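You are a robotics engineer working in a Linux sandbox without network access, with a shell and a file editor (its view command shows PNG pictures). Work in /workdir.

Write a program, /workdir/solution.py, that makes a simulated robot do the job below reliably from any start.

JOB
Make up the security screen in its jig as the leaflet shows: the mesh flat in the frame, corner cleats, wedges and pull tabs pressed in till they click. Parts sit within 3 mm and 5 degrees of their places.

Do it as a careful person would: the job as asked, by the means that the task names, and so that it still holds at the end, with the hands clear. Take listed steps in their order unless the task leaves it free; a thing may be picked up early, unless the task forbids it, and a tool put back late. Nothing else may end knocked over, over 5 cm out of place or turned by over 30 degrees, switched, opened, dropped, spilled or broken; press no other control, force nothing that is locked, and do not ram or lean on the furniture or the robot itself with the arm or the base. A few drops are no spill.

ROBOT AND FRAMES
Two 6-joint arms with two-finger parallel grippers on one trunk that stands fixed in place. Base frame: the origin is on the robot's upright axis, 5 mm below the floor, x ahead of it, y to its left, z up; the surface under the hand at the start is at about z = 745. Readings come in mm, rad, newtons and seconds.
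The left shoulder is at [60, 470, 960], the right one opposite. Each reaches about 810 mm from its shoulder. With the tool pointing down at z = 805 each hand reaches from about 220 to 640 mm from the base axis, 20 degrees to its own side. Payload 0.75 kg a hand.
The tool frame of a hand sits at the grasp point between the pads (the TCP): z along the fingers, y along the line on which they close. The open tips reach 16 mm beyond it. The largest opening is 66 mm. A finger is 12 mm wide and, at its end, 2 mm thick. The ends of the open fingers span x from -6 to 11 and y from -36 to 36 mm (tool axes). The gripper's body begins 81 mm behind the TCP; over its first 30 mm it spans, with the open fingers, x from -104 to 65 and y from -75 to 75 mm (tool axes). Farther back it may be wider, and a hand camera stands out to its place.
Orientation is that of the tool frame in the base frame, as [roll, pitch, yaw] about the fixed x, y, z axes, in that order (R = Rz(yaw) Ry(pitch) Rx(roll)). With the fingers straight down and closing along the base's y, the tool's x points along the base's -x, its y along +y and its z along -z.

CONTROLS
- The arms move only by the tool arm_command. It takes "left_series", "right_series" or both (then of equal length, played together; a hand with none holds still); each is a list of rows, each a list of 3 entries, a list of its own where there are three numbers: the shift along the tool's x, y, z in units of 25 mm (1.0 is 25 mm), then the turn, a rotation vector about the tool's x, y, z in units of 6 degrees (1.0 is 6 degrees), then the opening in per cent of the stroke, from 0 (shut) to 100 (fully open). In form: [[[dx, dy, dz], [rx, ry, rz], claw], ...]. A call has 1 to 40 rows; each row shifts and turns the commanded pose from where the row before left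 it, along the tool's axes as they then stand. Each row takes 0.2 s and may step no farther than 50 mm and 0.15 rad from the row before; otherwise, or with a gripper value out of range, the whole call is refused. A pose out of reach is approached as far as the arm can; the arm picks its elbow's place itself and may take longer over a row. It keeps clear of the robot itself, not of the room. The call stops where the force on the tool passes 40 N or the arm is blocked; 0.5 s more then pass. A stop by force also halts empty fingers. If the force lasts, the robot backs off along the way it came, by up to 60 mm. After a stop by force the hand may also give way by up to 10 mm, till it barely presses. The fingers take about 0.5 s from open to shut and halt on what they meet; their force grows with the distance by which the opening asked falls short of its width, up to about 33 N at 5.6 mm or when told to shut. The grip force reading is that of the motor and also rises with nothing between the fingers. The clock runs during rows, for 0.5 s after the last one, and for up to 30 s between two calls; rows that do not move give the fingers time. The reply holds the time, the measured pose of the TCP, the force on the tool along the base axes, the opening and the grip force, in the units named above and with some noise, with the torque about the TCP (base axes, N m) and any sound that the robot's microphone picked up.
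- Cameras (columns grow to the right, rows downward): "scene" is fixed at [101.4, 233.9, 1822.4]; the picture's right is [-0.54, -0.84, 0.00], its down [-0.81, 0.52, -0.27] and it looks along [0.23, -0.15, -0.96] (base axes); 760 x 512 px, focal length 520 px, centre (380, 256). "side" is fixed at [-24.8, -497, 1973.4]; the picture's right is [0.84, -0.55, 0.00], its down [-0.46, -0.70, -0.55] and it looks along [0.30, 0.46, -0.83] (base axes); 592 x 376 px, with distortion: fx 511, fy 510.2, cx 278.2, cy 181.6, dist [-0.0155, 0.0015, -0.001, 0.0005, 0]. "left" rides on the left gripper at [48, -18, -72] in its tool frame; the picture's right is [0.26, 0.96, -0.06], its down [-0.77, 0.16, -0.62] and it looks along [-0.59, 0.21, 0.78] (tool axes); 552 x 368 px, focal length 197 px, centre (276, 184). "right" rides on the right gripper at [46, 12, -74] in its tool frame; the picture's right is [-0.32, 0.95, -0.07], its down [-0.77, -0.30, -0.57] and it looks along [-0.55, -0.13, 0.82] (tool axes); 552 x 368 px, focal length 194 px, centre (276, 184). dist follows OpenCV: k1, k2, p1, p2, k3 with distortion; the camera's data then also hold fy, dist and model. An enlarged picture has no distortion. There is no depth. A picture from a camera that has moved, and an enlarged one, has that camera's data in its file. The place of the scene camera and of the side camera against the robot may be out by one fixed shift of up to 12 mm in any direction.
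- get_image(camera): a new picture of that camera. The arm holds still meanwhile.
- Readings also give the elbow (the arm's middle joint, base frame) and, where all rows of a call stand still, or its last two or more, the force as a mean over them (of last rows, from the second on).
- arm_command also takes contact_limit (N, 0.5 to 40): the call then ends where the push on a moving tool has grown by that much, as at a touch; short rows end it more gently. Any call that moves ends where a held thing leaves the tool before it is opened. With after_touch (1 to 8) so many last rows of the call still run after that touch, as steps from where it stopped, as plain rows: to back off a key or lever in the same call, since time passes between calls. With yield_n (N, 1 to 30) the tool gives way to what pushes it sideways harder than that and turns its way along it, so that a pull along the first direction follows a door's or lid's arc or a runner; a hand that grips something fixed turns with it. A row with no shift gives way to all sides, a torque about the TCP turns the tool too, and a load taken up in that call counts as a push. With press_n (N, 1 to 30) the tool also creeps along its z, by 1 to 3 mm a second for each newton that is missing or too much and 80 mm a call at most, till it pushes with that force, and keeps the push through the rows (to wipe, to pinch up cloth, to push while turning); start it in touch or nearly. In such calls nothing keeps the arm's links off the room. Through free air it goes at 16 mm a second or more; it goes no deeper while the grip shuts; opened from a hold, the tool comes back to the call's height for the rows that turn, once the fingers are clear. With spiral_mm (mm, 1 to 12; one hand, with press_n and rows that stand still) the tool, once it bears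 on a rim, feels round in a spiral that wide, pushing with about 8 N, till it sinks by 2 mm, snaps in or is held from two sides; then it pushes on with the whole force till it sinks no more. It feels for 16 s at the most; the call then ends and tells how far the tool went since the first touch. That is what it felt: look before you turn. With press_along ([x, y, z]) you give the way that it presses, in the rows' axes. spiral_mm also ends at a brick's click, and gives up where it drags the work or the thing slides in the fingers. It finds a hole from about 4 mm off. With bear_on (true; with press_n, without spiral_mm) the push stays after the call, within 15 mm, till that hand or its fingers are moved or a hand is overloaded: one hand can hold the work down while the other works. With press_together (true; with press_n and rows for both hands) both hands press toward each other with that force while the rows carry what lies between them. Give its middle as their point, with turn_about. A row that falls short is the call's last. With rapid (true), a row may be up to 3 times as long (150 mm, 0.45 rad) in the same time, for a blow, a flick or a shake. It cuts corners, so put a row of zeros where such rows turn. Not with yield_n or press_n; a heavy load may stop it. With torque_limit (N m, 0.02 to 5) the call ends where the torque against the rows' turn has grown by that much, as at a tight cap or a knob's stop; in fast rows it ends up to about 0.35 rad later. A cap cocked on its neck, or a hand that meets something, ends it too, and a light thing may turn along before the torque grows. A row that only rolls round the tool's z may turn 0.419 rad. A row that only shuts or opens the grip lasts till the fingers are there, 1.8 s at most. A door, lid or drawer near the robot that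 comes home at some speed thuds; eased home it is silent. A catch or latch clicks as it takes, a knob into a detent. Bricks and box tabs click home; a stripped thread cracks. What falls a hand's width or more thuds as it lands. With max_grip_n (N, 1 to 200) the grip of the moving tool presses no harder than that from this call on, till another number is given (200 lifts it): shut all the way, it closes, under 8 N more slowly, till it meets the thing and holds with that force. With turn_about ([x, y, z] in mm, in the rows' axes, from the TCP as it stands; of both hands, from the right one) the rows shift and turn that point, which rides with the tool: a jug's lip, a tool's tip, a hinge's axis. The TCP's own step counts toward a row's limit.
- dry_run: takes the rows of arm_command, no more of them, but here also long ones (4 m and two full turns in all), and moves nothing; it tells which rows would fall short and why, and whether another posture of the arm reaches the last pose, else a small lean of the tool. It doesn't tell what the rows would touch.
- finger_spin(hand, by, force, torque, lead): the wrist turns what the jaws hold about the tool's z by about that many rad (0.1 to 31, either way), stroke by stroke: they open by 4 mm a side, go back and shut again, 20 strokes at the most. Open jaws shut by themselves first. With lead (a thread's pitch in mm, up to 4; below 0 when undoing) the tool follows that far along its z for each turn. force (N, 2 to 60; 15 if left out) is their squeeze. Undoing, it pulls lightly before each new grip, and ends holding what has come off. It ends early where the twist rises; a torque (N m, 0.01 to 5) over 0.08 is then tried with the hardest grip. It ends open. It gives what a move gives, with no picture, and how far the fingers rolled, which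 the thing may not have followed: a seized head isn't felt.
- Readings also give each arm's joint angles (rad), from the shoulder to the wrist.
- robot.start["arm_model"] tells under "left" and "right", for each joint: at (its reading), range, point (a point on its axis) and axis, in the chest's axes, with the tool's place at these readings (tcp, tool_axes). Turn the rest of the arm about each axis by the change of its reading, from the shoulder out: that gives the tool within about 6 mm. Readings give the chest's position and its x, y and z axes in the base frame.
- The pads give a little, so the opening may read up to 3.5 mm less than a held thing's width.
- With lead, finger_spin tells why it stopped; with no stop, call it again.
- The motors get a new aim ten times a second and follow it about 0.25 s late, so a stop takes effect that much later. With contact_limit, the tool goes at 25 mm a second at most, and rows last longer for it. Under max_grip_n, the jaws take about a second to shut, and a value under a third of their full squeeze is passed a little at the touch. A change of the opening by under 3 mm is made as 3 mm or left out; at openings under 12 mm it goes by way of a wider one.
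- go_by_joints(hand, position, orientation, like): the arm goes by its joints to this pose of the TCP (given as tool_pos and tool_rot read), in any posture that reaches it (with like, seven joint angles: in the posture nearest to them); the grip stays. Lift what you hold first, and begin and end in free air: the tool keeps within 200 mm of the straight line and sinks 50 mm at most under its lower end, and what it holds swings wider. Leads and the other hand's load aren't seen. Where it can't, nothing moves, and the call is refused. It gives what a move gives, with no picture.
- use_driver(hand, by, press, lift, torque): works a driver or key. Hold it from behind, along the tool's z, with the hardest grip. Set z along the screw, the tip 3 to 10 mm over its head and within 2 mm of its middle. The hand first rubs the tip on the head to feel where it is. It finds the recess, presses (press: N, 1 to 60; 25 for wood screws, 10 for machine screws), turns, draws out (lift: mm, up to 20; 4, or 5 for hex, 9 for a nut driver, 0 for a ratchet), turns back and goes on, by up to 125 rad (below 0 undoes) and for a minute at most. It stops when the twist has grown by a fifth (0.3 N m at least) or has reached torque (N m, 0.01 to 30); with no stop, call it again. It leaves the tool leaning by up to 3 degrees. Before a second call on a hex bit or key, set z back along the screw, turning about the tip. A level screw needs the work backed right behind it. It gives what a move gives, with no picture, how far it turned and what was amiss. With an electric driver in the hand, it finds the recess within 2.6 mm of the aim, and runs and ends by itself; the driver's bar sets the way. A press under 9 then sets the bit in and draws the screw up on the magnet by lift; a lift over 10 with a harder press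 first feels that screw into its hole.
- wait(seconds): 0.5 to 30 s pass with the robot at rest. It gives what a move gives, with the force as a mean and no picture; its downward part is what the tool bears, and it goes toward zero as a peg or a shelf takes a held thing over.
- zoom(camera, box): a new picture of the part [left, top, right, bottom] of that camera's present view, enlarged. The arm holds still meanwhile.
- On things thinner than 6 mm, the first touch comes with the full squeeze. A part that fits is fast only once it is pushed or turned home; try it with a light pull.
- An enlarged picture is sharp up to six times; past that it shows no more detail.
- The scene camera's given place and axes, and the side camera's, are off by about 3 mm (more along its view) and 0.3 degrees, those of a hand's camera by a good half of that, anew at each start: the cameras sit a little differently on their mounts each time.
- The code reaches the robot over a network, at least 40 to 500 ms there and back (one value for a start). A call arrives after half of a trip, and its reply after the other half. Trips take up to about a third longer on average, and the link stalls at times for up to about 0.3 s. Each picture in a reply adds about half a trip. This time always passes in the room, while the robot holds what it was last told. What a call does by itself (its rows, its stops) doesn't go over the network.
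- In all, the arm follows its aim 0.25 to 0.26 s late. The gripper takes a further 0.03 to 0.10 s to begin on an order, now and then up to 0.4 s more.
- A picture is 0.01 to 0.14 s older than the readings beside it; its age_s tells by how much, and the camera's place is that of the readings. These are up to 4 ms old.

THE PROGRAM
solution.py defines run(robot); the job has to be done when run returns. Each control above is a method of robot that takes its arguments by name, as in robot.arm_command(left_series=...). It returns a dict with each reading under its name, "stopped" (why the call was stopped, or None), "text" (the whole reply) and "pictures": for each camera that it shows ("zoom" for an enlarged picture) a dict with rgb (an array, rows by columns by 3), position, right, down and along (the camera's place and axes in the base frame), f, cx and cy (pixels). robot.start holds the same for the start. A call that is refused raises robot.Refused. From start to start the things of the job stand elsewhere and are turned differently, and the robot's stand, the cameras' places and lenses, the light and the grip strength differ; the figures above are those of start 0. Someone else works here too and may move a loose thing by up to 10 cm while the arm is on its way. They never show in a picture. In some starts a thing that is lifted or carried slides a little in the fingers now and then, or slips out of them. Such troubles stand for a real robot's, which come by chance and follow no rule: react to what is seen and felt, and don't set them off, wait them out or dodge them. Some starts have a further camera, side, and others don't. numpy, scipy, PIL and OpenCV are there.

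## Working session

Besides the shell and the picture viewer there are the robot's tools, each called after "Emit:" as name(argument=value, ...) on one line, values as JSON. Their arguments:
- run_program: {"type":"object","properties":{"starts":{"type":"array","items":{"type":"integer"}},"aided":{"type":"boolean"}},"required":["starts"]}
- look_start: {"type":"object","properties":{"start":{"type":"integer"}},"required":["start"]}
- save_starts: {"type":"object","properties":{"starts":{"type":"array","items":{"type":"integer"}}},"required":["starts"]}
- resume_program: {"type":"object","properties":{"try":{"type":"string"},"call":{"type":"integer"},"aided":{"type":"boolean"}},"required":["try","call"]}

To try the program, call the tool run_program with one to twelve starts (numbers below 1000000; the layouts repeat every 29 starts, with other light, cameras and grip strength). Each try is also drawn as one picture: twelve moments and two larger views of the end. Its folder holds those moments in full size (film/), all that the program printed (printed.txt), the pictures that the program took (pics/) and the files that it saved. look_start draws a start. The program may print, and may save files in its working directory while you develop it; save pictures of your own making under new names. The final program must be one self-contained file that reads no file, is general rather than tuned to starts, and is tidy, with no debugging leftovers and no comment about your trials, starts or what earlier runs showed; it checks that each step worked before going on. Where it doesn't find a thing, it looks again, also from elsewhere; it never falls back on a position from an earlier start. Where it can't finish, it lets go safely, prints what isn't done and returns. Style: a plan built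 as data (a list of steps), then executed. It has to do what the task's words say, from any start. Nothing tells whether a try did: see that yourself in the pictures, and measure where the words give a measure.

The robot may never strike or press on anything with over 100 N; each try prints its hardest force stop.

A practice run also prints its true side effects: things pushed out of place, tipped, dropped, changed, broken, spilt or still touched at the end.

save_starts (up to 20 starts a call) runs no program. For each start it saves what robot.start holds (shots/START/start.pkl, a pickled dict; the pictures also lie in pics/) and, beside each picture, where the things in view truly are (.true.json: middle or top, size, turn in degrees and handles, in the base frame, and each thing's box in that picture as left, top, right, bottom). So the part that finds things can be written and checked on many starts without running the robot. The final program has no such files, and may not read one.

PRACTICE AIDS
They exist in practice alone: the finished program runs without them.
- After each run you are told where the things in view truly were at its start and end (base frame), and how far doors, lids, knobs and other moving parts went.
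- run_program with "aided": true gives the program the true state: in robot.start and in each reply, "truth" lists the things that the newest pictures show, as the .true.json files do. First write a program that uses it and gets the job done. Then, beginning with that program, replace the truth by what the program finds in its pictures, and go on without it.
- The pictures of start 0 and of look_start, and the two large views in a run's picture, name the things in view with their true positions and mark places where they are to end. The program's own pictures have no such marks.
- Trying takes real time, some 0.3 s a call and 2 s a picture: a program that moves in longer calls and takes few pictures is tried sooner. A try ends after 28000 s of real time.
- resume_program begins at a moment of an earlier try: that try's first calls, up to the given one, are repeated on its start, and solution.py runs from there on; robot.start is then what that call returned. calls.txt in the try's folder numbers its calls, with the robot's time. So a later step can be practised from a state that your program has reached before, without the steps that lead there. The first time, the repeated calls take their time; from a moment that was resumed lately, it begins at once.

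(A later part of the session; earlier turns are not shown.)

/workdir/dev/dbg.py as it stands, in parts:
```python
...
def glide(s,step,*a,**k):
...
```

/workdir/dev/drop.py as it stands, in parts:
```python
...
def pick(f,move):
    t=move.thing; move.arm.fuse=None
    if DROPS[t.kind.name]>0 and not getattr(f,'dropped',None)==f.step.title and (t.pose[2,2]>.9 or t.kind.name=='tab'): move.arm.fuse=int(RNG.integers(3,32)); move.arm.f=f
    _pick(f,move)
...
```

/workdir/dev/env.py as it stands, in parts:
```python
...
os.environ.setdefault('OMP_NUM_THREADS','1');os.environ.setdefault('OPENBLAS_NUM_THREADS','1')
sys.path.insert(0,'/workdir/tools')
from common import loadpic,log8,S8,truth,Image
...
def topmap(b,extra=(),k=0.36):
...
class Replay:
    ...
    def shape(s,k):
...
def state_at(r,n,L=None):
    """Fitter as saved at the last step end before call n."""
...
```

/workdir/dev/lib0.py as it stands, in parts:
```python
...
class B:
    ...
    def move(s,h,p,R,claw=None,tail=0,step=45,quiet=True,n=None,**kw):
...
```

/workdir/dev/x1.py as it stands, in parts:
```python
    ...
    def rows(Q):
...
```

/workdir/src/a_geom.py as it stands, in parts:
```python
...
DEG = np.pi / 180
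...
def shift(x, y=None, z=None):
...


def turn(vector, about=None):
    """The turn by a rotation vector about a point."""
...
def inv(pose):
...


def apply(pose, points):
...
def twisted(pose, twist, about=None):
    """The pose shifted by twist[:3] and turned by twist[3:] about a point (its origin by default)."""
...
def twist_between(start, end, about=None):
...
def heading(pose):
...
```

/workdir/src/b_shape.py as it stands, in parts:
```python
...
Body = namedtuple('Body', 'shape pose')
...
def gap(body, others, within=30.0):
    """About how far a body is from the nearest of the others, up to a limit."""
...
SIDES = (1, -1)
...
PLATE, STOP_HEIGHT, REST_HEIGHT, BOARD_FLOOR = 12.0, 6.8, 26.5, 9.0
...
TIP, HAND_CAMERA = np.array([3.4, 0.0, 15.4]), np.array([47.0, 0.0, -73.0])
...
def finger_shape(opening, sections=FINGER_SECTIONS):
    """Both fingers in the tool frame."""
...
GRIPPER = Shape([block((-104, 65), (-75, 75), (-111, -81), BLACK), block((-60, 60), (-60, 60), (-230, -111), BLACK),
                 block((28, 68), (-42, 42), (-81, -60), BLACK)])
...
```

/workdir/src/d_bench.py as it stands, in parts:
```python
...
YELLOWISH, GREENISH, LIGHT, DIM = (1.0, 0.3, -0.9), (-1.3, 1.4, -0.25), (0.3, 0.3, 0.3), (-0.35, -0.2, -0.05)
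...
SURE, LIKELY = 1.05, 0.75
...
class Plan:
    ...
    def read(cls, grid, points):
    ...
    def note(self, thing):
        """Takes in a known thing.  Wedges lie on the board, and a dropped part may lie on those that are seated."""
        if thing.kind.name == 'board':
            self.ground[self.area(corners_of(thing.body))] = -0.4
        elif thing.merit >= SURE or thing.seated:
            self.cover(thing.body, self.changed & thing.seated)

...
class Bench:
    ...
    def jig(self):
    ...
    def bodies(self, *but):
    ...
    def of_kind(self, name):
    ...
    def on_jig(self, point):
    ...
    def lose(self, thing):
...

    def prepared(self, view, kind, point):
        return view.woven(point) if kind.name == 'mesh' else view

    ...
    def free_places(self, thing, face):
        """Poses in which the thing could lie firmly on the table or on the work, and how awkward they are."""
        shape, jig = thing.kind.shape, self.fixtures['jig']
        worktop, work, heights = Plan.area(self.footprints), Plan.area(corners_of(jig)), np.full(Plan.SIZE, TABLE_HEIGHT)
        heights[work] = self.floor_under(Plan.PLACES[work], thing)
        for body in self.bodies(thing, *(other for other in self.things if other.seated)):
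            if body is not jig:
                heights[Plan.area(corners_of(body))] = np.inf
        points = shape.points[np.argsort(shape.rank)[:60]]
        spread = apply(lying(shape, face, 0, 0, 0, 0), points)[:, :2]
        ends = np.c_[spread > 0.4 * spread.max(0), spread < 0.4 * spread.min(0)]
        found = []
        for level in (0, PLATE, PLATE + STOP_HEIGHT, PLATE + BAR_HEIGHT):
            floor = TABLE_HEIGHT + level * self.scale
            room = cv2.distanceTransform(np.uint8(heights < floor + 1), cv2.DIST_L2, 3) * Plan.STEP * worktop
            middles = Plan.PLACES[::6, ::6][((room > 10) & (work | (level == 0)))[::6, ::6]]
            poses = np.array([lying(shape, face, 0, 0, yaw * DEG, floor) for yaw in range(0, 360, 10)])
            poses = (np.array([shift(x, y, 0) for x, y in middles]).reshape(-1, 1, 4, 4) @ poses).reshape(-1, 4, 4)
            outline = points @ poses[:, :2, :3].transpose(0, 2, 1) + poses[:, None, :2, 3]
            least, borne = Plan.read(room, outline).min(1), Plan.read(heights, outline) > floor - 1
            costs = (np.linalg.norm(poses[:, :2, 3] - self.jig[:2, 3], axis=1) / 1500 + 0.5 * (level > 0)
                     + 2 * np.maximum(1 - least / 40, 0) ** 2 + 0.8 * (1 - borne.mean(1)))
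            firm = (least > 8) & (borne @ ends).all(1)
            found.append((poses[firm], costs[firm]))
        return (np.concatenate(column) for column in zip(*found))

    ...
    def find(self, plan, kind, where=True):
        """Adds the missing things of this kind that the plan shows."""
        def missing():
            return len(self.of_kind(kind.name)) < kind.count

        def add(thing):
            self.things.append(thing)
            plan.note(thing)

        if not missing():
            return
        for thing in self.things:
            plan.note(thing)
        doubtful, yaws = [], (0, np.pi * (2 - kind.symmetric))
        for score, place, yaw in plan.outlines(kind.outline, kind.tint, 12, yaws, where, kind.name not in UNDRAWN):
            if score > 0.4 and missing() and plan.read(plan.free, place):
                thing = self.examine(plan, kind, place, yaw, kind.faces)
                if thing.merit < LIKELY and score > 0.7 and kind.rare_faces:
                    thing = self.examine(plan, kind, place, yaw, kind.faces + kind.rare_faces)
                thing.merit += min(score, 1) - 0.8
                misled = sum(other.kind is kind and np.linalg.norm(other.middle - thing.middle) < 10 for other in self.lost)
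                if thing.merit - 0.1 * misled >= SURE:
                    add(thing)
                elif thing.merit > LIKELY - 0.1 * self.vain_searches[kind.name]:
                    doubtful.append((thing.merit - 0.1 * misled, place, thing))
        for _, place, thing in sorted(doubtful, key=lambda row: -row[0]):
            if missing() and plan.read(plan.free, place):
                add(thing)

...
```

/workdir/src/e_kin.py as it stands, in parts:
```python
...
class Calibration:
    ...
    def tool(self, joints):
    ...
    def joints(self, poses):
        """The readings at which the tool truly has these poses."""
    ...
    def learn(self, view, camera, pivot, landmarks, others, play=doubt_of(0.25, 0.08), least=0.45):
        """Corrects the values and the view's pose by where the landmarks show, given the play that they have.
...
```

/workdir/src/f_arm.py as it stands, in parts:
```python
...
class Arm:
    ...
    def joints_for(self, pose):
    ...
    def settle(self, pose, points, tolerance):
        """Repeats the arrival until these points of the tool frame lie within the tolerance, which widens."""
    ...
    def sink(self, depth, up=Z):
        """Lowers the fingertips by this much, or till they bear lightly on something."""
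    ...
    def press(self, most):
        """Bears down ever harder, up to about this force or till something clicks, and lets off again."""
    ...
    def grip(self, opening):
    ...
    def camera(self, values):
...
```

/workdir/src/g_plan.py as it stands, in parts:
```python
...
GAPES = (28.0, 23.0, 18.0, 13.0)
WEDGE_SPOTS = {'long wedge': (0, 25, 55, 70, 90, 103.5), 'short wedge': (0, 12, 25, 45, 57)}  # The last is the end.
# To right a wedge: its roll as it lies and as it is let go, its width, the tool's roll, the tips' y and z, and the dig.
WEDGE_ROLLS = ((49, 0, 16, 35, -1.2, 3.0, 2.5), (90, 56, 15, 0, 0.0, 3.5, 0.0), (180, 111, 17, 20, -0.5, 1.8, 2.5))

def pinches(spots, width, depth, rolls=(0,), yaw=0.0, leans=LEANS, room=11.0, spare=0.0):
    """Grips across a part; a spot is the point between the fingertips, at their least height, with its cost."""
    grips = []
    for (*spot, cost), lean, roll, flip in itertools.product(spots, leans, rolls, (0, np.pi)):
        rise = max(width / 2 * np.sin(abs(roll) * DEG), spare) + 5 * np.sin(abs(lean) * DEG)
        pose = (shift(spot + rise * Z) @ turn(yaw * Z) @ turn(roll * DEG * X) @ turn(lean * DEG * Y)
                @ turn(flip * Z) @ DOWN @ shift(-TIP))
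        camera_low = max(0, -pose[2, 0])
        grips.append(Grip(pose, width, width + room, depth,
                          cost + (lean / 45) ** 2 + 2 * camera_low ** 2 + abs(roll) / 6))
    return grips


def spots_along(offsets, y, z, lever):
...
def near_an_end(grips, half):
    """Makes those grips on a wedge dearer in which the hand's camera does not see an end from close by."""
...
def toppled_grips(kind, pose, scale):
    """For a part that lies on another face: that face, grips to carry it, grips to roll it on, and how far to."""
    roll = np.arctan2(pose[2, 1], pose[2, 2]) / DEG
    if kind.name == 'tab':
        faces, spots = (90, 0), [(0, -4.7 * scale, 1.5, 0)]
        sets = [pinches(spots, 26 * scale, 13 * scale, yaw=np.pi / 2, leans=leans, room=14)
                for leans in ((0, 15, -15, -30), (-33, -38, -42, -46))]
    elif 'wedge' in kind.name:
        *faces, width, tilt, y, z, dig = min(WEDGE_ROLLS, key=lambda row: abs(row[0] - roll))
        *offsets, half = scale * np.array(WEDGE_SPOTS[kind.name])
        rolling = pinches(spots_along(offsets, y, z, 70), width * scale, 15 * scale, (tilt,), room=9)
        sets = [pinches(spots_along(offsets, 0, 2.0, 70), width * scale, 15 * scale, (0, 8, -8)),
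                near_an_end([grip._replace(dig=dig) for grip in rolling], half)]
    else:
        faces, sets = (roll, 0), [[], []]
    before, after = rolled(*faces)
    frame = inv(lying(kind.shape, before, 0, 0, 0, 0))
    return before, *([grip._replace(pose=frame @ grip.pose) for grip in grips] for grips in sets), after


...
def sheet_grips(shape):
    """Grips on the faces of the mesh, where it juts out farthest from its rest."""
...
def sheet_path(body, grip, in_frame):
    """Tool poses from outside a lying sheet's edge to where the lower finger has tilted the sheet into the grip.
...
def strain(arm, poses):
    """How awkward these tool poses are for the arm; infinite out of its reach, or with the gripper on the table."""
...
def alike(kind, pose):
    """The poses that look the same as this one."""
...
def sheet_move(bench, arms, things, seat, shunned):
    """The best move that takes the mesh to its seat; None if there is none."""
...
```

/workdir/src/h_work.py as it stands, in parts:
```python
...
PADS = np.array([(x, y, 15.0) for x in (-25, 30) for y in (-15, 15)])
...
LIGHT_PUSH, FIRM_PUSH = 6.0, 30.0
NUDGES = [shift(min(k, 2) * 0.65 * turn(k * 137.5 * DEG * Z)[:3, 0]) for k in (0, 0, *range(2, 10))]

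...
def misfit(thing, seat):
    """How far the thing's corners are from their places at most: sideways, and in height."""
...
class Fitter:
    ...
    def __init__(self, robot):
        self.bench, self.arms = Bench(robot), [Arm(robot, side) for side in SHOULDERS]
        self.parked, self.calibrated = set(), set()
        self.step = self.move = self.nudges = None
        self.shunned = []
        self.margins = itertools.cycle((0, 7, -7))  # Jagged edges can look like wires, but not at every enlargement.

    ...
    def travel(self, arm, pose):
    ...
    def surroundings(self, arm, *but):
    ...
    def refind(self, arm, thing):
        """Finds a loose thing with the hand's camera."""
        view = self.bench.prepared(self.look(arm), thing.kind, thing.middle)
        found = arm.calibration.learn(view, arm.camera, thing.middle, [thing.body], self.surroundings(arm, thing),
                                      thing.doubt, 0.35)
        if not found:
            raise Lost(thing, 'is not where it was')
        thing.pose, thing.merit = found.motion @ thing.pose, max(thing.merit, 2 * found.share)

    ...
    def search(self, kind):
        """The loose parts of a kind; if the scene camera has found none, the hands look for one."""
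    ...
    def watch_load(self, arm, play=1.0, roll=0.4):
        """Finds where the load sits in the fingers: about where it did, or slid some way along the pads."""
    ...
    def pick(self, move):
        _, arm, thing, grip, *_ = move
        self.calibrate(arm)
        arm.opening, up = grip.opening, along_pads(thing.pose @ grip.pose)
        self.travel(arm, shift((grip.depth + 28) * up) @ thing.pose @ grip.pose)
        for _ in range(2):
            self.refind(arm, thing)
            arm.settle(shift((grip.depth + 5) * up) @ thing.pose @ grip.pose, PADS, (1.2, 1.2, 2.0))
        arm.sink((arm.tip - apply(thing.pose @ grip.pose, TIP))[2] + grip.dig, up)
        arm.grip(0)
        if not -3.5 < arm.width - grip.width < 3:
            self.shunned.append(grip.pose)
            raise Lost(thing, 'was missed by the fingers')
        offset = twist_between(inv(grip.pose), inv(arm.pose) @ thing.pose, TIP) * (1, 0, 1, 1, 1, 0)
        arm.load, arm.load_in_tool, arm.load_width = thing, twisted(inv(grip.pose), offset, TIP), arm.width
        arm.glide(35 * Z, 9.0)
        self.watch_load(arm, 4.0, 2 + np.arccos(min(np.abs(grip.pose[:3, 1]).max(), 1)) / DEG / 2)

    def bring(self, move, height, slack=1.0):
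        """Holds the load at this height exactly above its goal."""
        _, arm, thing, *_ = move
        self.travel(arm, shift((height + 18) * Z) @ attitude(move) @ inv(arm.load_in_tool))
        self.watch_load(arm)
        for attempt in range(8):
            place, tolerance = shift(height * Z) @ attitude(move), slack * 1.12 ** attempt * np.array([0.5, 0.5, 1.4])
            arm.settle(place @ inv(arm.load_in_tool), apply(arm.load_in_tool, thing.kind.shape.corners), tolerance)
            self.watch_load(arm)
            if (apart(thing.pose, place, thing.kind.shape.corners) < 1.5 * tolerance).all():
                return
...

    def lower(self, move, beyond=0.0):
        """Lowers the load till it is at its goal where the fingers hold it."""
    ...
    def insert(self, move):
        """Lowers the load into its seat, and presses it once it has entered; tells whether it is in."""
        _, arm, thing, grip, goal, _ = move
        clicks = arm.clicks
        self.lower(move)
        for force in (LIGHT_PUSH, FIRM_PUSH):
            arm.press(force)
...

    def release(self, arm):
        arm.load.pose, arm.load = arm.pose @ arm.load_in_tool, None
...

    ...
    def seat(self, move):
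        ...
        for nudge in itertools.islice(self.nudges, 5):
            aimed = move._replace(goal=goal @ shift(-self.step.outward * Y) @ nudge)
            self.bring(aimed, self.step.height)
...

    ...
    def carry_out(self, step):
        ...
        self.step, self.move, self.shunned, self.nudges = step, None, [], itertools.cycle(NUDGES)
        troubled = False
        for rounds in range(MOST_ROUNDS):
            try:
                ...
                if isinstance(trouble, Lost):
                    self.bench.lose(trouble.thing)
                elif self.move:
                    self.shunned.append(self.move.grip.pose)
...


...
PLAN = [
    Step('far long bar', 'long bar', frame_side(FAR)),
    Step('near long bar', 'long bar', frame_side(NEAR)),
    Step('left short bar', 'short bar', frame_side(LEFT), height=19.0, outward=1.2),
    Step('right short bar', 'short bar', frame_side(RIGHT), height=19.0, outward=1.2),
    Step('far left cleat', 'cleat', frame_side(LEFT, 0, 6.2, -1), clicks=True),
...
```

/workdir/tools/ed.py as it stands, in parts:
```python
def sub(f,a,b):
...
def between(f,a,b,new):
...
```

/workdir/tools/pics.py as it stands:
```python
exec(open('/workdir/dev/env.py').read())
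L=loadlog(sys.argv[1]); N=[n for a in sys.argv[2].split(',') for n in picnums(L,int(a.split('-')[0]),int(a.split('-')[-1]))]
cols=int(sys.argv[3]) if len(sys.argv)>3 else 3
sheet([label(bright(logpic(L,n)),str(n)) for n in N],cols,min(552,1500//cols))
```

View /tmp/a.png

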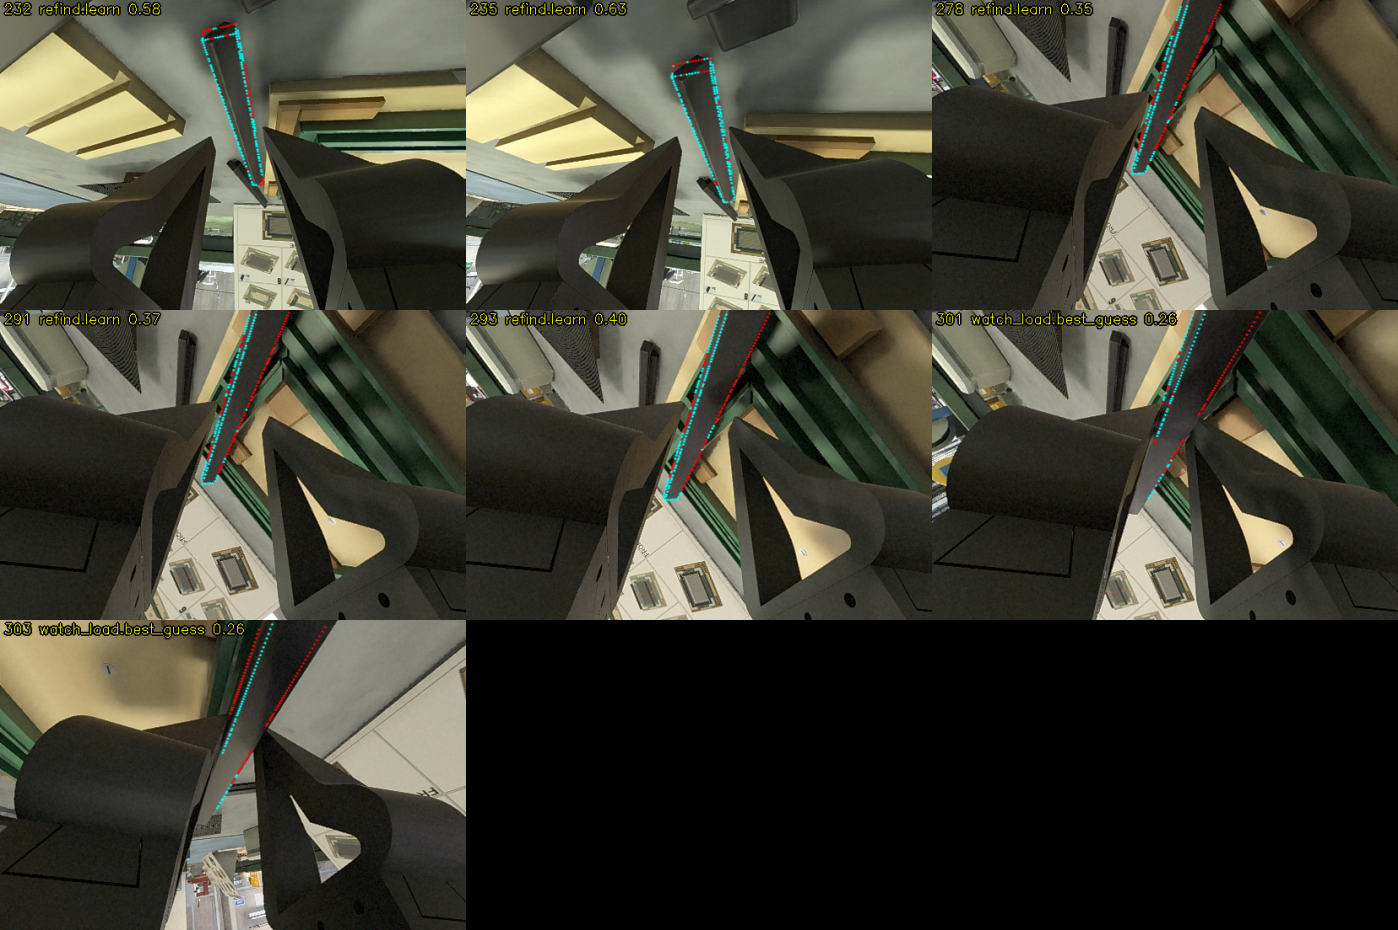

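```bash
cd /workdir; cat > /tmp/t2.py <<'E'
import pickle,glob,re,collections,numpy as np
D=collections.defaultdict(list)
for r in sorted(glob.glob('/workdir/runs/019_*')+glob.glob('/workdir/runs/021_*')):
    L=pickle.load(open(r+'/log.pkl','rb')); S=[l[1] for l in L if l[0]=='shapes'][0]; sc=[v[1] for v in S.values() if v[1]!=1][-1]
    for l in L:
        if l[0]!='note': continue
        t=l[1].split()
        if t[0]=='STEP': kind=t[-1]
        if t[0]=='pick': w=float(t[2])
        if t[0] in('seat','relay') and kind!='tab':
            z=[abs(float(x)) for x in re.search(r' z \[(.*?)\]',l[1])[1].split()]; at=[float(x) for x in re.search(r' at \[(.*?)\]',l[1])[1].split()]
            roll=z[0] if kind=='cleat' and at[1]>at[0] else z[1]
            D[kind,int((roll+2)//4*4)].append(w-sc*{'bar':36,'cleat':15,'wedge':16}[kind])
for k in sorted(D): print(k,len(D[k]),np.percentile(D[k],[0,10,50,90,100]).round(1))
E
python3 /tmp/t2.py
```

```text
('bar', 0) 94 [-1.  -0.8 -0.6 -0.2 -0. ]
('bar', 4) 6 [-0.6 -0.5 -0.   0.3  0.3]
('bar', 8) 5 [-0.6 -0.5  0.4  1.   1. ]
('bar', 12) 6 [-0.5 -0.2  0.4  0.8  0.8]
('cleat', 0) 30 [-1.6 -1.5 -1.4 -1.2 -1.1]
('cleat', 8) 1 [-1.3 -1.3 -1.3 -1.3 -1.3]
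('cleat', 12) 1 [-0.4 -0.4 -0.4 -0.4 -0.4]
('wedge', 0) 20 [-1.2 -1.2 -1.2 -1.  -1. ]
('wedge', 4) 1 [-1.1 -1.1 -1.1 -1.1 -1.1]
('wedge', 8) 2 [-1.  -1.  -0.9 -0.8 -0.8]
('wedge', 12) 2 [-0.8 -0.7 -0.4 -0.2 -0.1]
('wedge', 16) 1 [-0.8 -0.8 -0.8 -0.8 -0.8]
('wedge', 64) 1 [-1.8 -1.8 -1.8 -1.8 -1.8]
('wedge', 68) 1 [0.3 0.3 0.3 0.3 0.3]
('wedge', 72) 1 [-2.2 -2.2 -2.2 -2.2 -2.2]
('wedge', 76) 1 [0.5 0.5 0.5 0.5 0.5]
('wedge', 80) 4 [-2.2 -2.1 -1.8 -1.8 -1.8]
```

```bash
cd /workdir; cat > /tmp/t3.py <<'E'
import pickle,glob,re,collections,numpy as np
for r in sorted(glob.glob('/workdir/runs/019_*'))[:7]+['/workdir/runs/021_start8','/workdir/runs/021_start1']:
    L=pickle.load(open(r+'/log.pkl','rb')); D=collections.defaultdict(list)
    for l in L:
        if l[0]=='call': c=l
        if l[0]=='move' and l[1].startswith('glide') and 'sink' in c[5]:
            v=np.array([float(x) for x in re.findall(r'-?\d[\d.]*',l[1])]); side='left' if 'left_series' in c[3] else 'right'
            p=np.array(c[4][side+'_tool_pos'][:2])-(60,470 if side=='left' else -470); u=p/np.linalg.norm(p)
            if 'pick' in c[5]: D[side].append('%.1f'%(v[3:5]@u))
            elif 'lower' in c[5]: D[side].append(('<%.1f>' if v[5]>4 else '(%.1f)')%(v[3:5]@u))
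    for s in D: print(r[14:],s[0],' '.join(D[s][:26]).replace('0.','.'))
E
python3 /tmp/t3.py
```

```text
019_start0 l -.6 (-.0) -2.3 (-.0) -.2 (.6) .8 (-.5) -.5 (.3) .9 (-.5) -.9 (-.0) -2.3 <.6> .1 (.6) -.7 <.2> (-.6) -.8 (-.3) -.1 (.2)
019_start0 r .3 (-1.0) .5 (-1.1)
019_start1 l -2.0 (-.7) .9 -2.3 (-.4) -1.3 (1.1) -.4 (-.1)
019_start1 r -.3 <.1> -2.4 (.5) -1.2 (1.4) -.4 (.6) -.2 <1.9> .1 <1.4> -.1 (1.1) -1.4 <1.7> -.0 (1.8) -.0 <.9> -2.2 (.4) -.8 <1.9> -.1 (.9)
019_start10 l -.1 (.3) -.6 (.2) .1 (1.4) -.7 (.6) 3.1 <1.8> <.1> <.6> <-.1> (-.2) -.1 (-.5) -2.3 <1.0> (-.4)
019_start10 r -.8 (-.8) -1.9 (-.2) .3 (-.0) .1 (.5)
019_start12 l 1.7 (-.6) -.9 (-1.2) -1.2 (.6) -2.5 (.6) -1.9 (-.2) -.4 (-.1)
019_start12 r 1.9 (-.7) -.6 <.1> -.4 (-1.0) -.9 (-1.1) -.6 -1.1 (-2.2) -.1 -.3 -1.9 (.4) -1.7 <3.2> <3.5> <3.2> <4.7> (1.0) -.2
019_start13 l .6 (-.2) -.6 (.3) .5 (1.5) .7 (.1) -.5 (.3) 1.0 (.7) -.5 (.0)
019_start13 r -1.5 (1.3) -.5 <.3> <.6> <.0> <1.3> (.4) -.4 (-.3) 2.2 (.3) .9 (.7) .1 (-.5)
019_start2 l 1.2 (-.7) -2.6 (-1.0) -1.7 (.9) -.1 (-1.7) -.8 (-.5) -1.2 (-.1) .2 (-.2)
019_start2 r -1.9 (.3)
019_start3 l .9 (-.0) -1.3 <.3> -.4 (1.3) .2 (-.3) .4 (.9) -.1 (-.7) -2.2 <-.3> .8 (.5) .7 <1.9> <.2> -.3 <3.0> (.5)
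019_start3 r .3 <2.0> <.8> <.6> -1.2 (.4) .4 (.7) .1 (.2) .6 (.3)
```

```bash
cd /workdir; cat > /tmp/e3.py <<'E'
import sys; sys.path.insert(0,'/workdir/tools')
from ed import *
sub('h_work.py','''        self.step = self.move = self.nudges = None
        self.shunned = []
''','''        self.step = self.move = self.nudges = None
        self.shunned, self.drifts = [], {}
''')
sub('h_work.py','''        troubled = False
        for rounds''','''        self.drifts, troubled = dict.fromkeys(self.arms, np.zeros(3)), False
        for rounds''')
sub('h_work.py','''aimed = move._replace(goal=goal @ shift(-self.step.outward * Y) @ nudge)''','''aimed = move._replace(goal=shift(-self.drifts[arm]) @ goal @ shift(-self.step.outward * Y) @ nudge)''')
sub('h_work.py','''NUDGES = [shift(min(k, 2) * 0.65 * turn(k * 137.5 * DEG * Z)[:3, 0]) for k in (0, 0, *range(2, 10))]''','''NUDGES = [shift((k > 1) * 1.2 * turn(k * 137.5 * DEG * Z)[:3, 0]) for k in range(10)]''')
between('h_work.py','''        clicks = arm.clicks
        self.lower(move)
        for force''','''    def release''','''        clicks, above = arm.clicks, arm.tip
        self.lower(move)
        self.drifts[arm] = 0.3 * self.drifts[arm] + np.clip(arm.tip - above, -3, 3) * (0.6, 0.6, 0)
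        for force in (LIGHT_PUSH, FIRM_PUSH):
            arm.press(force)
            thing.clicked = self.step.clicks and arm.clicks > clicks
            if thing.clicked:
                return True
            self.watch_load(arm, 2.0, 2.0)
            seen = max((thing.middle - apply(goal, thing.kind.shape.middle))[2], misfit(thing, goal)[1] - 3.5)
            height = min(seen, (arm.tip - apply(goal @ grip.pose, TIP))[2] + 4.5)
            if height > 6.6 or not self.step.clicks:
                break
        return height < 4.5

''')
sub('h_work.py','''        found = arm.calibration.learn(view, arm.camera, thing.middle, [thing.body], self.surroundings(arm, thing),
                                      thing.doubt, 0.35)
''','''        least = (0.18 if self.bench.on_jig(thing.middle) else 0.35) * 0.75 ** self.bench.times_lost(thing)
        found = arm.calibration.learn(view, arm.camera, thing.middle, [thing.body], self.surroundings(arm, thing),
                                      thing.doubt, least)
''')
sub('h_work.py','''        """Finds a loose thing with the hand's camera."""''','''        """Finds a loose thing with the hand's camera; on the dark frame, only few of its edges show."""''')
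sub('d_bench.py','''    def prepared(self''','''    def times_lost(self, thing):
        return sum(other.kind is thing.kind and np.linalg.norm(other.middle - thing.middle) < 10 for other in self.lost)

    def prepared(self''')
between('d_bench.py','''                misled = sum(''','''        for _, place, thing in sorted(doubtful''','''                trust = thing.merit - 0.1 * self.times_lost(thing)
                if trust >= SURE:
                    add(thing)
                elif thing.merit > LIKELY - 0.1 * self.vain_searches[kind.name]:
                    doubtful.append((trust, place, thing))
''')
sub('d_bench.py','''Wedges lie on the board, and a dropped part may lie on those that are seated."""''','''Wedges lie on the board, and a dropped part may lie on the mesh or the frame."""''')
sub('d_bench.py','''self.changed & thing.seated)''','''self.changed & (thing.seated or thing.kind.name == 'mesh'))''')
sub('d_bench.py','''            costs = (np.linalg.norm(poses[:, :2, 3] - self.jig[:2, 3], axis=1) / 1500 + 0.5 * (level > 0)
''','''            hidden = (level > 0) / 2 + 1.5 * (level > PLATE + STOP_HEIGHT and thing.kind.tint == DIM)
            costs = (np.linalg.norm(poses[:, :2, 3] - self.jig[:2, 3], axis=1) / 1500 + hidden
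''')
sub('h_work.py','''                    self.bench.lose(trouble.thing)
                elif self.move:''','''                    self.bench.lose(trouble.thing)
                if self.move:''')
between('h_work.py','''        offset = twist_between(inv(grip.pose)''','''    def bring(''','''        offset = twist_between(inv(grip.pose), inv(arm.pose) @ thing.pose, TIP) * (1, 0, 1, 1, 1, 0)
        arm.load, arm.load_in_tool, arm.load_width = thing, twisted(inv(grip.pose), offset, TIP), arm.width
        side = max(np.vstack([arm.load_in_tool[:3, :3].T * way for way in SIDES]), key=lambda axis: axis[1])
        if side[1] > 0.9 and arm.width < grip.width - 0.65:  # The fingers are this close only if it lies flat to them.
            arm.load_in_tool, side = turn(np.cross(side, Y), TIP - 3 * Z) @ arm.load_in_tool, Y
        arm.glide(35 * Z, 9.0)
        self.watch_load(arm, 4.0, 1 + 20 * abs(side[2]))

''')
between('g_plan.py','''# To right a wedge:''','''

def pinches''','''# To right a wedge: its roll as it lies and as it is let go, the tool's roll, and the grips' sideways offset and dig.
WEDGE_ROLLS = ((49, 0, 35, -1.4, 3.0), (90, 56, 0, 0.0, 0.0), (180, 111, 20, -0.4, 3.0))
''')
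between('g_plan.py','''        *faces, width, tilt, y, z, dig = min(''','''    else:
        faces, sets = (roll, 0), [[], []]''','''        *faces, tilt, aside, dig = min(WEDGE_ROLLS, key=lambda row: abs(row[0] - roll))
        *offsets, half = scale * np.array(WEDGE_SPOTS[kind.name])
        spots = spots_along(offsets, aside, 2.6, 70)
        sets = [near_an_end([grip._replace(dig=dig) for grip in pinches(spots, 16 * scale, 15 * scale, [angle])], half)
                for angle in (0, tilt)]
''')
sub('h_work.py','''        self.travel(arm, shift((grip.depth + 28) * up) @ thing.pose @ grip.pose)
        for _ in range(2):
            self.refind(arm, thing)
            arm.settle(shift((grip.depth + 5) * up) @ thing.pose @ grip.pose, PADS, (1.2, 1.2, 2.0))
        arm.sink((arm.tip - apply(thing.pose @ grip.pose, TIP))[2] + grip.dig, up)
''','''        scoop = 4 * (Z - up[2] * up)  # Of a rolled hand, the lower finger is to touch first.
        self.travel(arm, shift((grip.depth + 28) * up) @ thing.pose @ grip.pose)
        for _ in range(2):
            self.refind(arm, thing)
            arm.settle(shift((grip.depth + 5) * up + scoop) @ thing.pose @ grip.pose, PADS, (1.2, 1.2, 2.0))
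        arm.sink((arm.tip - scoop - apply(thing.pose @ grip.pose, TIP))[2] + grip.dig, up)
''')
sub('/workdir/dev/drop.py','move.arm.f=f','Arm.f=f')
E
python3 /tmp/e3.py; python3 tools/build.py; python3 tools/show.py 019_start10 400 520 n | grep -A12 "STEP 8" | cut -c1-150; python3 tools/show.py 019_start2 1 900 n | grep -A3 "STEP 8"; sed -n 80,90p dev/env.py
```

```text
2113 lines
477 STEP 8 mesh
479    survey m[ 571 -422  769]
482    inspect [-310.8  -64.2    3.    -0.1   -0.5   25.8]
504    spread right cost 1.5 at [74.  0.  1.] z [-90.   0.] off [-0.  -0.   1.3  0.   0.   0. ] click False
506    watch_sheet [ 42.4 -76.8   1.3   0.    0.    0. ] [76.8  1.3]
513    touch 5.1
520    haul right cost 0.0 at [-25.  20.   2.] z [0. 0.] to [ 482.6 -124.6  767.1]
326 STEP 8 mesh
328    survey m[ 633 -215  769]
331    inspect [-313.6 -108.8    1.2   -0.2   -0.2   21.9]
335    survey m[ 635 -216  768]
    rb=Dummy(); rb.start=dict([l[1] for l in L if l[0]=='start'][0]); rb.start['pictures']={k:{**p,'rgb':cv2.imdecode(p['rgb'],1)} for k,p in rb.start['pictures'].items()}
    f=Fitter(rb); src=open('/workdir/dev/dbg.py').read(); exec(src[src.index('def load_state'):src.index('RESUME=')],globals()); load_state(f,blob); return f
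def scenes(L): return [l[1] for l in L if l[0]=='call' and l[2]=='get_image' and l[3]['camera']=='scene']
```

```bash
cd /workdir; sed -i 's/spots = spots_along(offsets, aside, 2.6, 70)/spots = spots_along(offsets, aside, 3.0, 70)/; s/^WEDGE_ROLLS = .*/WEDGE_ROLLS = ((49, 0, 35, -1.6, 3.4), (90, 56, 0, 0.0, 0.0), (180, 111, 20, -0.5, 3.8))/' src/g_plan.py; sed -n 1,52p src/e_kin.py; cat > /tmp/t4.py <<'E'
exec(open('/workdir/dev/env.py').read())
f=state_at('019_start10',477); b=f.bench; st=PLAN[8]; seat=b.jig@shift((b.scale-1)*st.place[:3,3])@st.place; T=b.of_kind('mesh')
mv=sheet_move(b,f.arms,T,seat,[]); a=mv.arm
p0=sheet_path(T[0].body,mv.grip,False)[-1]; p1=sheet_path(Body(T[0].kind.shape,mv.goal),mv.grip,True)[-1]
q0,q1=a.joints_for(shift(50*Z)@p0),a.joints_for(shift(50*Z)@p1)
for s in np.linspace(0,1,5):
    P=a.calibration.tool(q0+s*(q1-q0)); C=shift(50*Z)@twisted(p0,s*twist_between(p0,p1)); print(q0+s*(q1-q0),P[2,:3],'|',a.calibration.joints(C),strain(a,C))
f2=state_at('019_start2',326); b2=f2.bench; seat=b2.jig@shift((b2.scale-1)*st.place[:3,3])@st.place
Image.fromarray(np.hstack([topmap(b,[Body(GRIPPER,p0),Body(GRIPPER,p1)],.5),topmap(b2,[],.5)])).save('/tmp/a.png')
E
python3 /tmp/t4.py
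```

```text
# ---------------------------------------------------------------- kinematics

UPPER_ARM, CRANK, FOREARM, HAND = 305.85, 0.196, 300.0, 199.75
JOINT_LOW = np.array([-2.9, -1.7, 0.25, -2.9, 0.2, -2.9])
JOINT_HIGH = np.array([2.9, 1.168, 2.64, 2.9, 2.09, 2.9])
DOWN = np.diag([-1.0, 1, -1, 1])
PLINTH_CORNER = (160, 590, 819)
HAND_BALLS = np.array([(x, side * y, z, radius) for side in SIDES
                       for x, y, z, radius in ((4, 35, -86, 62), (-103, 19, -117, 35), (1, 38, -41, 49))])


def chain(side, joints):
    """The tool pose, and the twist about the tool's origin that each joint makes."""
    pose, origins, axes = shift(SHOULDERS[side]), [], []
    angles = joints + np.array([0, CRANK, -CRANK, 0, 0, 0])
    for angle, axis, length in zip(angles, (Z, Y, Y, Z, Y, Z), (0, UPPER_ARM, FOREARM, 0, 0, HAND)):
        origins.append(pose[:3, 3])
        axes.append(pose[:3, :3] @ axis)
        pose = pose @ turn(angle * axis) @ shift(length * Z)
    return pose, np.c_[np.cross(axes, pose[:3, 3] - origins), axes].T


def joints_of(side, poses):
    """The joint angles for one or many tool poses; the elbow is straight where they are out of reach."""
    wrist = poses[..., :3, 3] - HAND * poses[..., :3, 2] - SHOULDERS[side]
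    x, y, z = np.moveaxis(wrist, -1, 0)
    cosine = (x * x + y * y + z * z - UPPER_ARM ** 2 - FOREARM ** 2) / (2 * UPPER_ARM * FOREARM)
    waist, bend = np.arctan2(y, x), np.arccos(np.clip(cosine, -1, 1))
    lean = np.arctan2(np.hypot(x, y), z) - np.arctan2(FOREARM * np.sin(bend), UPPER_ARM + FOREARM * np.cos(bend))
    forearm = Rotation.from_euler('ZY', np.stack([waist, lean + bend], -1)).as_matrix()
    hand = np.swapaxes(forearm, -1, -2) @ poses[..., :3, :3]
    return np.stack([waist, lean - CRANK, bend + CRANK, np.arctan2(hand[..., 1, 2], hand[..., 0, 2]),
                     np.arccos(np.clip(hand[..., 2, 2], -1, 1)), np.arctan2(hand[..., 2, 1], -hand[..., 2, 0])], -1)


def plinth_room(side, joints):
    """How far the hand is from where the robot would hold it back from its plinth, for many sets of joint angles."""
    waist, shoulder, elbow = joints.T[:3]
    upper, fore = (Rotation.from_euler('ZY', np.c_[waist, shoulder + bend]) for bend in (CRANK, elbow))
    wrist = SHOULDERS[side] + upper.apply(UPPER_ARM * Z) + fore.apply(FOREARM * Z)
    hand = fore.as_matrix() @ Rotation.from_euler('ZYZ', joints[:, 3:]).as_matrix()
    centres = wrist[:, None] + (HAND_BALLS[:, :3] + HAND * Z) @ hand.transpose(0, 2, 1)
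    return (np.linalg.norm(np.maximum(np.abs(centres) - PLINTH_CORNER, 0), axis=2) - HAND_BALLS[:, 3]).min(1)


class Calibration:
    """Where the tool and its camera truly are for given joint readings; it learns from each picture."""
    OFFSETS, SAG, BASE, SCALE, CAMERA = slice(0, 6), slice(6, 10), slice(10, 16), 16, slice(17, 23)
    DOUBTS = np.r_[0.012, 0.012, 0.012, 0.04, 0.04, 0.05, 0.005, 0.005, 0.012, 0.005,
                   [8.0] * 3, [0.005] * 3, 0.006, [1.6] * 3, [0.003] * 3]
    ANCHOR = np.array([480.0, 0.0, 760.0])

[ 0.57  0.72  1.48 -0.97  1.35 -2.53] [ 0.01  0.86 -0.52] | [ 0.57  0.72  1.48 -0.97  1.35 -2.53] 0.2129802057694149
[ 0.49  0.69  1.49 -0.41  1.28 -1.99] [ 0.21  0.47 -0.85] | [ 0.61  0.47  1.91 -1.42  0.85 -2.49] 0.1392621876767182
[ 0.41  0.66  1.5   0.15  1.22 -1.46] [-0.03  0.24 -0.97] | [ 0.49  0.33  2.12 -2.42  0.39 -2.03] 0.9409987083793036
[ 0.33  0.63  1.51  0.71  1.16 -0.92] [-0.26  0.48 -0.84] | [ 0.3   0.36  1.99  1.94  0.51 -0.67] 0.13613497519675624
[ 0.25  0.59  1.52  1.27  1.09 -0.38] [ 0.    0.86 -0.52] | [ 0.25  0.59  1.52  1.27  1.09 -0.38] 0.0
```

View /tmp/a.png

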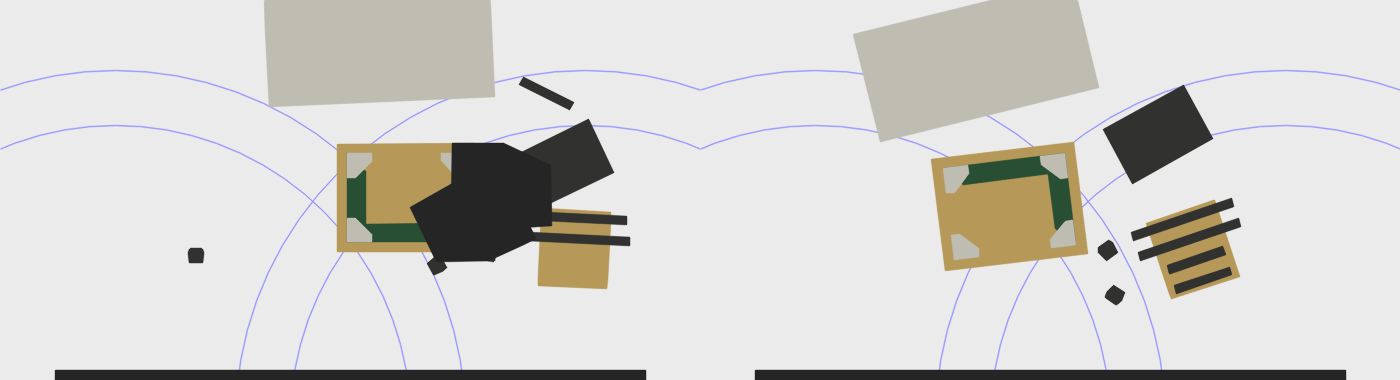

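```bash
cd /workdir; cat > /tmp/t5.py <<'E'
exec(open('/workdir/dev/env.py').read())
for r,n in(('019_start2',326),('019_start10',477)):
    f=state_at(r,n); b=f.bench; st=PLAN[8]; seat=b.jig@shift((b.scale-1)*st.place[:3,3])@st.place; t,=b.of_kind('mesh'); shape=t.kind.shape; rows=[]
    names=[*b.fixtures]+[x.kind.name for x in b.things if x is not t]; O=b.bodies(t); print(r,t.middle,heading(t.pose)/DEG,b.scale)
    for g,goal in itertools.product(sheet_grips(shape),alike(t.kind,seat)):
        paths=np.array([sheet_path(t.body,g,False),sheet_path(Body(shape,goal),g,True)])
        for a in f.arms:
            s=strain(a,paths.reshape(-1,4,4))
            if s.max()<np.inf: rows.append((g.cost+s.max(),a,g,paths))
    for c,a,g,paths in sorted(rows,key=lambda r:r[0])[:14]:
        bad={('PG'[k]+str(j)+w,nm) for k,(path,op) in enumerate(zip(paths,(g.opening,GAPES[0]))) for j,p in enumerate(path) for nm,o in zip(names,O) for w,B,l in(('g',GRIPPER,6),('f',finger_shape(round(op)),-1)) if gap(Body(B,p),[o],8)<=l}
        q=a.joints_for(paths[:,-1]); tilt=max(np.linalg.norm(a.calibration.tool(x)[2,:3]-paths[0,-1][2,:3]) for x in np.linspace(*q,5))
        print('%.1f'%c,a.side[0],apply(g.pose,TIP)[:2].round(),'dir',[int(np.degrees(np.arctan2(*p[-1][1::-1,2]))) for p in paths],'y%+d s%d'%(np.sign(paths[0,0,2,1]),round(g.steeper/DEG)),'tilt %.2f'%tilt,{x[0][0]+x[0][2]+' '+x[1] for x in bad})
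    print(len(rows))
E
python3 /tmp/t5.py
```

```text
019_start2 [ 632.65 -215.04  769.46] 118.80273601638034 1.0195796943652353
1.3 r [-74.  48.] dir [46, 25] y-1 s0 tilt 0.96 {'Pg long wedge', 'Gf cleat'}
2.4 r [-74.  48.] dir [46, 25] y+1 s0 tilt 0.96 {'Pg long wedge', 'Gf cleat'}
2.7 r [-74.  48.] dir [46, 25] y-1 s7 tilt 1.06 {'Gf cleat'}
2.8 r [-80.  41.] dir [83, 62] y+1 s0 tilt 0.22 {'Gf cleat'}
3.2 r [-80.  41.] dir [83, 62] y-1 s0 tilt 0.22 {'Gf cleat'}
3.9 r [-78.  47.] dir [28, 7] y-1 s0 tilt 0.98 {'Pg long wedge', 'Pg board', 'Gf cleat'}
5.6 r [-78.  47.] dir [28, 7] y+1 s0 tilt 0.97 {'Pg long wedge', 'Pg board', 'Gf cleat'}
6.0 r [-80.  16.] dir [83, 62] y+1 s21 tilt 0.08 {'Gf cleat'}
8
019_start10 [ 570.63 -422.08  769.29] 116.14964509068372 0.9777860851149037
0.1 r [74.  0.] dir [-63, 90] y+1 s0 tilt 0.66 {'Pg short wedge', 'Pg cleat', 'Pg jig', 'Pg short bar'}
0.2 r [74. 23.] dir [-63, 90] y+1 s0 tilt 0.66 {'Pg short wedge', 'Pg cleat', 'Pg short bar'}
0.3 r [75. -4.] dir [-45, 108] y+1 s0 tilt 0.68 {'Pg short wedge', 'Pg cleat', 'Pg short bar'}
0.4 r [ 74. -23.] dir [-63, 90] y+1 s0 tilt 0.68 {'Pg jig', 'Pg short wedge', 'Pg long bar', 'Pg cleat', 'Pg short bar'}
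0.4 r [74.  0.] dir [-63, 90] y-1 s0 tilt 0.67 {'Pg jig', 'Pg short wedge', 'Pg long bar', 'Pg cleat', 'Pg short bar'}
0.4 r [75. 19.] dir [-45, 108] y+1 s0 tilt 0.70 {'Pg cleat', 'Pg short bar', 'Gf cleat'}
0.4 r [ 74. -23.] dir [-63, 90] y-1 s0 tilt 0.68 {'Pg long bar', 'Pg cleat', 'Pg jig', 'Pg short bar'}
0.7 r [75. -4.] dir [-45, 108] y-1 s0 tilt 0.67 {'Pg short wedge', 'Pg cleat', 'Pg short bar'}
0.7 r [75. 19.] dir [-45, 108] y-1 s0 tilt 0.69 {'Pg cleat', 'Pg short bar'}
0.7 r [74. 47.] dir [-63, 90] y+1 s0 tilt 0.66 {'Pg short wedge', 'Gf cleat', 'Pf long wedge', 'Pg cleat', 'Pg short bar'}
0.7 r [75. 19.] dir [-45, 108] y+1 s7 tilt 0.71 {'Pg cleat', 'Gf cleat'}
0.8 r [74. 23.] dir [-63, 90] y-1 s0 tilt 0.66 {'Pg short wedge', 'Pg cleat', 'Pg jig', 'Pg short bar'}
0.8 r [74.  0.] dir [-63, 90] y+1 s7 tilt 0.69 {'Pg cleat'}
0.9 r [74. 23.] dir [-63, 90] y+1 s7 tilt 0.68 {'Pg cleat'}
175
```

```bash
cd /workdir; cat > /tmp/t6.py <<'E'
import json,glob,numpy as np
for i in range(15):
    T={}
    for f in glob.glob('/workdir/shots/%d/pics/*.true.json'%i):
        d=json.load(open(f)); d=d if isinstance(d,list) else d.get('things',d)
        for t in d: T[t['name']]=t
    m=T.get('steel mesh sheet'); r=T.get('mesh rest'); j=[v for k,v in T.items() if 'jig' in k]
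    if m: c=np.array(m['centre']); print(i,c[:2],'d%.0f'%np.hypot(c[0]-60,c[1]+470),'yaw',m['yaw']%180,'bearing %.0f'%np.degrees(np.arctan2(c[1]+470,c[0]-60)),r and (r['size'],r['yaw']%180,np.array(r['centre'])-c),j and j[0]['centre'][:2])
E
python3 /tmp/t6.py; python3 tools/pics.py 019_start3 $(python3 - <<'E'
import pickle
L=pickle.load(open('/workdir/runs/019_start3/log.pkl','rb'))
N=[l[1] for l in L if l[0]=='call' and l[2]=='get_image' and 'spread' in l[5]]
print(','.join(map(str,N[1:3])))
E
) 2
```

```text
0 [ 523. -199.] d536 yaw 100.0 bearing 30 None []
1 [ 599. -198.] d604 yaw 60.0 bearing 27 None []
2 [ 626. -219.] d619 yaw 119.0 bearing 24 None []
3 [ 532. -178.] d555 yaw 115.0 bearing 32 ([99.0, 55.0, 25.0], 98.0, array([  5.,   1., -13.])) []
4 [ 614. -211.] d612 yaw 64.0 bearing 25 None []
5 [ 586. -474.] d526 yaw 70.0 bearing -0 None []
6 [ 601. -210.] d600 yaw 113.0 bearing 26 None []
7 [ 599. -322.] d559 yaw 91.0 bearing 15 None []
8 [ 670. -276.] d640 yaw 71.0 bearing 18 None []
9 [ 558. -196.] d568 yaw 102.0 bearing 29 None []
10 [ 579. -419.] d521 yaw 116.0 bearing 6 None []
11 [ 583. -217.] d581 yaw 78.0 bearing 26 None []
12 [ 596. -310.] d559 yaw 107.0 bearing 17 None []
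13 [ 601. -312.] d564 yaw 110.0 bearing 16 None []
14 [ 508. -443.] d449 yaw 91.0 bearing 3 None []
```

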